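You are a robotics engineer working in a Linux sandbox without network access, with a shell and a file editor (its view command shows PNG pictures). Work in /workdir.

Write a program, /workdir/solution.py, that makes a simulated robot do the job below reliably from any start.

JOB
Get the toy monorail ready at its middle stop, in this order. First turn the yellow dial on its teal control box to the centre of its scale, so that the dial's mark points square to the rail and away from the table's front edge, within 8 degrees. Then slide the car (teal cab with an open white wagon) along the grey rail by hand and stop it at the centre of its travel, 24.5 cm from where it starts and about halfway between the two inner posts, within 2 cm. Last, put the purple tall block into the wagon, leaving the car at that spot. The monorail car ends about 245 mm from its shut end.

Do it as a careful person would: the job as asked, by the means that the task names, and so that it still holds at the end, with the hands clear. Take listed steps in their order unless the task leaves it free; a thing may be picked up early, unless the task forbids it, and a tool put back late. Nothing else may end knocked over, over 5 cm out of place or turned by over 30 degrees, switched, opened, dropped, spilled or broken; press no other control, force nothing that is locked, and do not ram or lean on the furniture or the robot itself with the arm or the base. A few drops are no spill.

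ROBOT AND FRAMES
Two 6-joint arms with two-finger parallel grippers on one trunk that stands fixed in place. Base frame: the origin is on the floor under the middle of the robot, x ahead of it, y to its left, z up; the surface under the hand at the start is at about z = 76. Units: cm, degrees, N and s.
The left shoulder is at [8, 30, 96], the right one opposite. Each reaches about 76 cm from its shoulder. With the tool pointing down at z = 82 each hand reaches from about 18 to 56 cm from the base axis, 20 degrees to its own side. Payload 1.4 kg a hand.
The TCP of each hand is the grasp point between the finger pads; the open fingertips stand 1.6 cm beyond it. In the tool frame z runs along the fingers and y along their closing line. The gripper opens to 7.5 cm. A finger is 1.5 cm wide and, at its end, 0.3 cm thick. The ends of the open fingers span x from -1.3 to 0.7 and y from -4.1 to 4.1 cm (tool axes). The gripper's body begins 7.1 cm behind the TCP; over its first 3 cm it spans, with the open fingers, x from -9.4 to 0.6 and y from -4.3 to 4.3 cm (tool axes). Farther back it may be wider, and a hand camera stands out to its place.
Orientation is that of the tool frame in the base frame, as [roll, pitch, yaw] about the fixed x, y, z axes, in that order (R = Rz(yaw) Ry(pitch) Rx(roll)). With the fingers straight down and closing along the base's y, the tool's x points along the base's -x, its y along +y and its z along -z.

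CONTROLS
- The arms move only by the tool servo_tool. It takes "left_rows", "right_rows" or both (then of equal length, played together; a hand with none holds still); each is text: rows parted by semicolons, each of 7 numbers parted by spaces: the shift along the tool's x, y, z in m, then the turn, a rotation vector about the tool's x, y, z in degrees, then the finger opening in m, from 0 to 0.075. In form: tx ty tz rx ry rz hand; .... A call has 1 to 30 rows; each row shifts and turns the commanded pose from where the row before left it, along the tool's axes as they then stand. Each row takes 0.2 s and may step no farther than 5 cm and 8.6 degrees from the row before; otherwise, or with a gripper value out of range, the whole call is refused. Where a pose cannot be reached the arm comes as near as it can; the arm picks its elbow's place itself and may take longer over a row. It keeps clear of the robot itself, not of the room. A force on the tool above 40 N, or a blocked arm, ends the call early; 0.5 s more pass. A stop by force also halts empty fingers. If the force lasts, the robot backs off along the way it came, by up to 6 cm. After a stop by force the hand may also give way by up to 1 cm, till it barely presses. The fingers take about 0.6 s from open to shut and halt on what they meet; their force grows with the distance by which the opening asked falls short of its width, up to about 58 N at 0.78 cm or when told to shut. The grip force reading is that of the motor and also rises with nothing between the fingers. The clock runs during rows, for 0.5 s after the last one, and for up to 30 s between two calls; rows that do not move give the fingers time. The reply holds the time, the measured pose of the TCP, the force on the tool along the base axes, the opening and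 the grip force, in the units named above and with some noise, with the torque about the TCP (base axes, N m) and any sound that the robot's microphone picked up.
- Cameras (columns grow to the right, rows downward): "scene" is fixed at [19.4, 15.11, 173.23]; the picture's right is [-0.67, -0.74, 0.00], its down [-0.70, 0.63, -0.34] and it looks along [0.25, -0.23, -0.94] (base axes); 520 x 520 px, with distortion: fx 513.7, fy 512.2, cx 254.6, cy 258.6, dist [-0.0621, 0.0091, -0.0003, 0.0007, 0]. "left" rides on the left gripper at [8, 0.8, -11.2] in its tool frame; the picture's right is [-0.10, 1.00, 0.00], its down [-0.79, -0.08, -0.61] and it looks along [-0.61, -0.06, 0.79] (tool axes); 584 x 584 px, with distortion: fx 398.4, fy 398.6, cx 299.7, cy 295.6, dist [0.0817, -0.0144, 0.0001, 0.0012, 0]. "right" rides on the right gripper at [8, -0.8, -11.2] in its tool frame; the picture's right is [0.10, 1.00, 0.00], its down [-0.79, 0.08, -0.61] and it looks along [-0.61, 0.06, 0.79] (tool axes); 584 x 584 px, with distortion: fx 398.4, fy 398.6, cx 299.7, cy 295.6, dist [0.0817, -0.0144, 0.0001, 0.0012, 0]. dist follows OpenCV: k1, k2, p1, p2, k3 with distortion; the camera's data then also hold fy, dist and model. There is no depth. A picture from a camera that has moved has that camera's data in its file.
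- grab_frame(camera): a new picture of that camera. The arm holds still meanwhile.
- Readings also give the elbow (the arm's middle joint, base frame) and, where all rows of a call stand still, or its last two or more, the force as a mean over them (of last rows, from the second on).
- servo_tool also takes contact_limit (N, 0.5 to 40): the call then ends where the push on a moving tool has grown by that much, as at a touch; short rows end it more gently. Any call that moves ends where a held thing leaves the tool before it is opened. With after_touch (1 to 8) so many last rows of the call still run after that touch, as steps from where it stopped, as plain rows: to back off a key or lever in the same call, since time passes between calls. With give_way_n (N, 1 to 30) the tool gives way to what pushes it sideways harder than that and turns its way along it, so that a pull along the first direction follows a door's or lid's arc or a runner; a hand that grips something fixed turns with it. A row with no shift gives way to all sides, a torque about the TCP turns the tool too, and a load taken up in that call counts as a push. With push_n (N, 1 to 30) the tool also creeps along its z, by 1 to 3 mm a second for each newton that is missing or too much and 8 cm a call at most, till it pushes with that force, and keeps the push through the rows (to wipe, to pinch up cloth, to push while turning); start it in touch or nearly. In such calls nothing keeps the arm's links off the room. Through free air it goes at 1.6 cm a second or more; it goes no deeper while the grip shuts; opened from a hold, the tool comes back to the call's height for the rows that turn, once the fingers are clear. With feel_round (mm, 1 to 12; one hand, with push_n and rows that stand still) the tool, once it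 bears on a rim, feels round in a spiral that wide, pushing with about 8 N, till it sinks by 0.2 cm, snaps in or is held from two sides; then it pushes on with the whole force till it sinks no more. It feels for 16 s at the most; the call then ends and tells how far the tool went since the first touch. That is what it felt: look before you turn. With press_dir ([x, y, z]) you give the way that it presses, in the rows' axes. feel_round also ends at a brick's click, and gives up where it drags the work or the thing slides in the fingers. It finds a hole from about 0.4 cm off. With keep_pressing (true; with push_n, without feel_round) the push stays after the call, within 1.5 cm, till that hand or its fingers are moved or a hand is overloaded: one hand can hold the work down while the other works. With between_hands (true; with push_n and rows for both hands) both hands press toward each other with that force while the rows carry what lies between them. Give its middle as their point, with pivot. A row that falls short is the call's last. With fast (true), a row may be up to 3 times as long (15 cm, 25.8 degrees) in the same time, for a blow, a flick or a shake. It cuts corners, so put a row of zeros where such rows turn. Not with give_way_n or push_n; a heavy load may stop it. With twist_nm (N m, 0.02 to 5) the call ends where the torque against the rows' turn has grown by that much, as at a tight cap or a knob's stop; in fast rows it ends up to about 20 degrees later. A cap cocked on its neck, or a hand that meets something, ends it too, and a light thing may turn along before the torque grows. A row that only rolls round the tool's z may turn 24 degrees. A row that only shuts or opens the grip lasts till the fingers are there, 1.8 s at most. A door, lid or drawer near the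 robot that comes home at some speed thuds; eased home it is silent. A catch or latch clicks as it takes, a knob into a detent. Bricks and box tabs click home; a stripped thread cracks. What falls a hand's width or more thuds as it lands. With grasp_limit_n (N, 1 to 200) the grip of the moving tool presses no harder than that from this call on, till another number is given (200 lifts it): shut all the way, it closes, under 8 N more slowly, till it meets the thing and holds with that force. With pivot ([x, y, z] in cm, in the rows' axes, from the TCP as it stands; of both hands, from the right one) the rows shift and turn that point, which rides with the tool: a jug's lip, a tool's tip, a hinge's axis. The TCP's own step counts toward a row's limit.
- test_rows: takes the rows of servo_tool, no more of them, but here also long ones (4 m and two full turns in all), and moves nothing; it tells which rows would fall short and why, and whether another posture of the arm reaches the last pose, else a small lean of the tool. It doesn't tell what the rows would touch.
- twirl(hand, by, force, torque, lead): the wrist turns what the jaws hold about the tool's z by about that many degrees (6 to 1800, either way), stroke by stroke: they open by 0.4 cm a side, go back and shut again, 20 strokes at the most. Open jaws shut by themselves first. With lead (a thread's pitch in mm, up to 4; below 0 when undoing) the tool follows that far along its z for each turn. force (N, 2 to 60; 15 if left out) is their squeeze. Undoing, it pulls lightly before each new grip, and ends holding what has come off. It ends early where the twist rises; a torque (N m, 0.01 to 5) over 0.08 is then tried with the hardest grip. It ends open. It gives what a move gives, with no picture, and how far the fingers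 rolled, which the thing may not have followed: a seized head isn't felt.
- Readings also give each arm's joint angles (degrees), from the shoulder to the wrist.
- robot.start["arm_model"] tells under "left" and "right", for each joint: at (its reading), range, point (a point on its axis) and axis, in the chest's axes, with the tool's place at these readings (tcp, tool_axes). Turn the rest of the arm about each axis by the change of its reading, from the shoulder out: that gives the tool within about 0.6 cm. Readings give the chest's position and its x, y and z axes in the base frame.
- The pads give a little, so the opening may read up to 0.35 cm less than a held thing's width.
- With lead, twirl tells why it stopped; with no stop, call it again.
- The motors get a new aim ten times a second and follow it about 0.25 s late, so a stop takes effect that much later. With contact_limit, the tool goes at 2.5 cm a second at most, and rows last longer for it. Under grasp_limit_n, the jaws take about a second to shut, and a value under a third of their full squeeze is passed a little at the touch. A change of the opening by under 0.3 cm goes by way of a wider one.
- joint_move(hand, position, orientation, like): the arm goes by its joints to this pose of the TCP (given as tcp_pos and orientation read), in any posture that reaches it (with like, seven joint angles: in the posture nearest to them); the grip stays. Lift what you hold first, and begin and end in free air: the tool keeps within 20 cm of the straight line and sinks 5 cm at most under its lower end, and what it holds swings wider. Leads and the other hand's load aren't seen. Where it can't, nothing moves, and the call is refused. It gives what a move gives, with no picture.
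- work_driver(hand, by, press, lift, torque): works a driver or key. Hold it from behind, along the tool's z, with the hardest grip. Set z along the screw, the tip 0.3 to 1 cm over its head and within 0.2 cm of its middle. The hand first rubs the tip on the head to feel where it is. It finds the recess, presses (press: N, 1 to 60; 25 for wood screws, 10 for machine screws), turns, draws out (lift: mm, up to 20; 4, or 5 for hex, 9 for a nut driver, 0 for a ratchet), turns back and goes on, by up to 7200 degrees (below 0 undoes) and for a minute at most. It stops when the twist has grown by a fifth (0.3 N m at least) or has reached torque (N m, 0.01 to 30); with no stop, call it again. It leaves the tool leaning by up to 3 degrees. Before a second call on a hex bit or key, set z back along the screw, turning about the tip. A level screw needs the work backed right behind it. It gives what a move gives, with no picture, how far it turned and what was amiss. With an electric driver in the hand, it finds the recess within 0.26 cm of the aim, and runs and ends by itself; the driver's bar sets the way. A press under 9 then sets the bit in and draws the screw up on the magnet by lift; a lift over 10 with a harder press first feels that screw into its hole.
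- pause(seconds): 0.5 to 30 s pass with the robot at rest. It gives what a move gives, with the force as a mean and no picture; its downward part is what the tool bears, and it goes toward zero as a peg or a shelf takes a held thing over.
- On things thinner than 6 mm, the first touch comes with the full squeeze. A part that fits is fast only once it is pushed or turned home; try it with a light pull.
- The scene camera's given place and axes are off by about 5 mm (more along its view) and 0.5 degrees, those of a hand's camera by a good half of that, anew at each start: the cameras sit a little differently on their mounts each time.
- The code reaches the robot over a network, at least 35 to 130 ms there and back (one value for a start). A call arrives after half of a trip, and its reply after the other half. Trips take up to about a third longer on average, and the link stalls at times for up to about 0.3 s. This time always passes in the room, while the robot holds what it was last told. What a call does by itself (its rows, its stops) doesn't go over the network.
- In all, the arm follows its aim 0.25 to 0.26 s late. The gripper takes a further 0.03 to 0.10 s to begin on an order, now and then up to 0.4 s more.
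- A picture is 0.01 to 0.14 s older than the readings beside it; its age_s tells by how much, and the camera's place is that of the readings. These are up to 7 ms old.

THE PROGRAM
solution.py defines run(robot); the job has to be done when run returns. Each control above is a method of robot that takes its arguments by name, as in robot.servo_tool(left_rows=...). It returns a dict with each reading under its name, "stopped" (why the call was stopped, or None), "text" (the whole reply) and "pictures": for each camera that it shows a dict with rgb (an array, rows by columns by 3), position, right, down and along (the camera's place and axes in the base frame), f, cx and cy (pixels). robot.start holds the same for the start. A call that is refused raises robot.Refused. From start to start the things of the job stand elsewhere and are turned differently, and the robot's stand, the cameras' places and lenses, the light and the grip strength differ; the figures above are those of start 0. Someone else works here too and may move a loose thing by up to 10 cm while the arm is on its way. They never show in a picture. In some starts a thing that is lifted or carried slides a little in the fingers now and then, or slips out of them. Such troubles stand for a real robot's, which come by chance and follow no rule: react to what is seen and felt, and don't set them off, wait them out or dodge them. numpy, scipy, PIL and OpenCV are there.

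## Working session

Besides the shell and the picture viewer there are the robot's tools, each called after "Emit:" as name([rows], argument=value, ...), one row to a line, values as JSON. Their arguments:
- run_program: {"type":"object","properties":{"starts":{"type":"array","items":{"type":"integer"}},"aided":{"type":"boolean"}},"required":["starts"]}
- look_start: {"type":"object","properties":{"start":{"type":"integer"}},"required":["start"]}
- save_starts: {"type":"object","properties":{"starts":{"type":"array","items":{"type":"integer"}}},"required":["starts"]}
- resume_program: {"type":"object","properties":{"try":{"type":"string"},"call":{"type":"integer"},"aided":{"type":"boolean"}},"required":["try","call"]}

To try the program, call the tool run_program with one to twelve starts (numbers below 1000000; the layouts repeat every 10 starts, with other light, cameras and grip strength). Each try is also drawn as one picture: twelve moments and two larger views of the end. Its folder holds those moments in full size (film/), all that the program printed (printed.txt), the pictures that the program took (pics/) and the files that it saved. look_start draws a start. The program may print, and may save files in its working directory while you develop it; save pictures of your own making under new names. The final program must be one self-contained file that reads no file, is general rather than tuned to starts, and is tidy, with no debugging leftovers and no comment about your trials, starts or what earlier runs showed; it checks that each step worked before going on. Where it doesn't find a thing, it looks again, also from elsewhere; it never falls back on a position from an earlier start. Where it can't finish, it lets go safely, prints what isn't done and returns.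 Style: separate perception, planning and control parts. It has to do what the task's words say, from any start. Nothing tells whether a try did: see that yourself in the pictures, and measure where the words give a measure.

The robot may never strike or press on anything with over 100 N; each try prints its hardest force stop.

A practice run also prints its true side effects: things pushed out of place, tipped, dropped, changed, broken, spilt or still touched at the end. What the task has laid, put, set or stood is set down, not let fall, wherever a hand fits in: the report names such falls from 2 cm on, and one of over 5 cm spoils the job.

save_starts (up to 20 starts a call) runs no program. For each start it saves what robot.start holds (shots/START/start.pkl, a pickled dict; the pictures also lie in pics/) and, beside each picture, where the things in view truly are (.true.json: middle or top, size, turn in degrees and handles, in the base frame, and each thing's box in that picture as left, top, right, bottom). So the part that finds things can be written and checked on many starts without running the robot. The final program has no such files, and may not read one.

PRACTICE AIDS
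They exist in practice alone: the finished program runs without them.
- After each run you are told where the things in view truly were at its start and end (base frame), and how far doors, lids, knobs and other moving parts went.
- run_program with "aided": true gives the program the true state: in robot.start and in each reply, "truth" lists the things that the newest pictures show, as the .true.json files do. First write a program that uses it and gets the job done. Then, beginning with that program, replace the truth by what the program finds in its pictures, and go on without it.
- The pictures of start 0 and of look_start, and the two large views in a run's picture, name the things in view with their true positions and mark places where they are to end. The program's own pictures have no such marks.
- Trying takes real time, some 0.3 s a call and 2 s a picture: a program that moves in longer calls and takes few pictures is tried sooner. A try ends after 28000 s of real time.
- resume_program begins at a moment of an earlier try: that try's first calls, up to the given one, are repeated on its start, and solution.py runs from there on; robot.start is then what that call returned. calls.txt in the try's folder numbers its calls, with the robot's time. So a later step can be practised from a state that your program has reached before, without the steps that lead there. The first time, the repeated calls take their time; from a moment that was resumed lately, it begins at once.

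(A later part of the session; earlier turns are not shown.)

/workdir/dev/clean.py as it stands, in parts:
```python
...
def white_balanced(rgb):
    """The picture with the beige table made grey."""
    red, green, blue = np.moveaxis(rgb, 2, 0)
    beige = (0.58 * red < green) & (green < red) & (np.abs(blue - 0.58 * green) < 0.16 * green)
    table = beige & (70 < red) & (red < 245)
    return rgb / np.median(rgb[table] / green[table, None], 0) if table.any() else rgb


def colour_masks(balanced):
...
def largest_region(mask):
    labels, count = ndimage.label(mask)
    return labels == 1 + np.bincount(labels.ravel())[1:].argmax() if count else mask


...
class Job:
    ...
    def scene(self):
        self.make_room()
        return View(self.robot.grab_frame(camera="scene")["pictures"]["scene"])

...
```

```bash
cd /workdir && cmp solution.py dev/clean.py && cmp solution.py runs/016_start640327/solution.py && cmp solution.py runs/015_start5000/solution.py && echo same && ls runs/016_start640327/pics | tail -4 && python3 - <<'E'
import glob,json,sys,numpy as np,cv2
sys.path.insert(0,'/workdir')
import solution as S
tiles=[];extra=0
for run in sorted(glob.glob('runs/015_*')+glob.glob('runs/016_*')):
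    sc=sorted(f for f in glob.glob(run+'/pics/*scene.png') if not f.split('/')[-1].startswith('000'))
    im=cv2.imread(sc[-1]); m=S.colour_masks(S.white_balanced(im[...,::-1].astype(np.float32)))['purple']
    y,x=np.argwhere(S.largest_region(m)).mean(0).astype(int)
    t=cv2.resize(im[y-35:y+35,x-35:x+35],(175,175),interpolation=cv2.INTER_CUBIC)
    tiles.append(cv2.putText(t,run.split('start')[1],(2,14),0,.5,(255,0,0),1)); extra+=len(sc)>5
    print(run,len(sc),end='; ')
print('\nwith repeated pushes',extra)
tiles+=[tiles[0]*0]*(24-len(tiles))
cv2.imwrite('/tmp/ends.png',np.vstack([np.hstack(tiles[i:i+6]) for i in range(0,24,6)]))
E
rm -rf /workdir/__pycache__
```

```text
same
122_left.json
122_left.png
129_scene.json
129_scene.png
runs/015_start5000 5; runs/015_start5111 6; runs/015_start5222 6; runs/015_start5333 5; runs/015_start5444 5; runs/015_start5555 5; runs/015_start5666 6; runs/015_start5777 6; runs/015_start5888 5; runs/015_start5999 5; runs/016_start130845 5; runs/016_start256179 6; runs/016_start284561 6; runs/016_start394058 5; runs/016_start45983 7; runs/016_start507216 6; runs/016_start640327 5; runs/016_start662704 5; runs/016_start73410 6; runs/016_start777002 5; runs/016_start818937 6; runs/016_start910372 6; 
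with repeated pushes 11
```

View /tmp/ends.png

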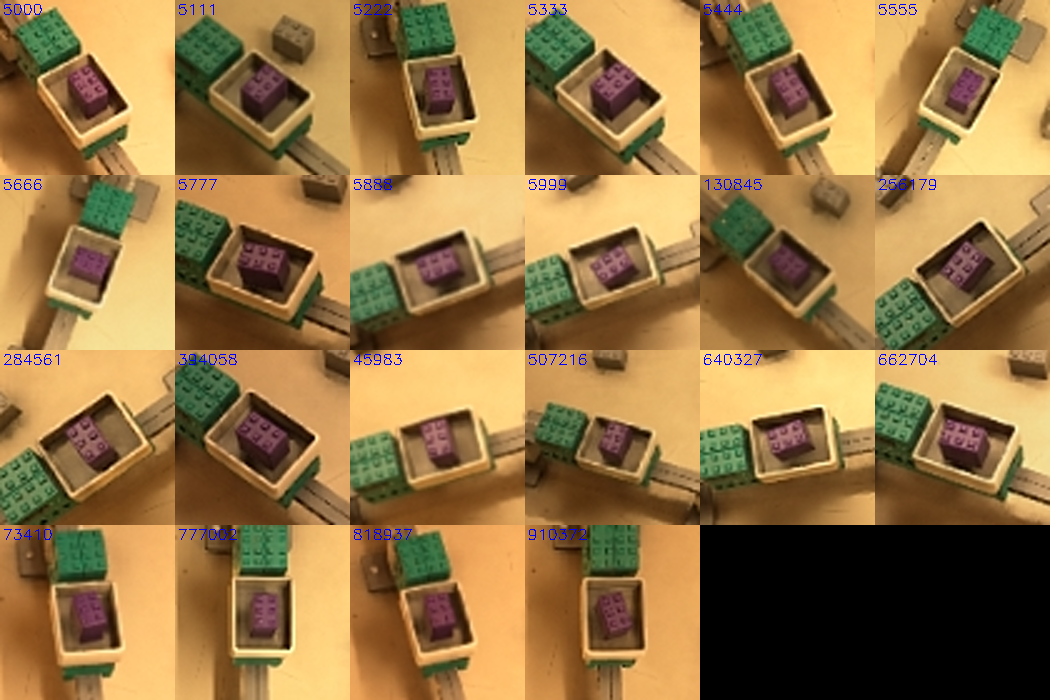

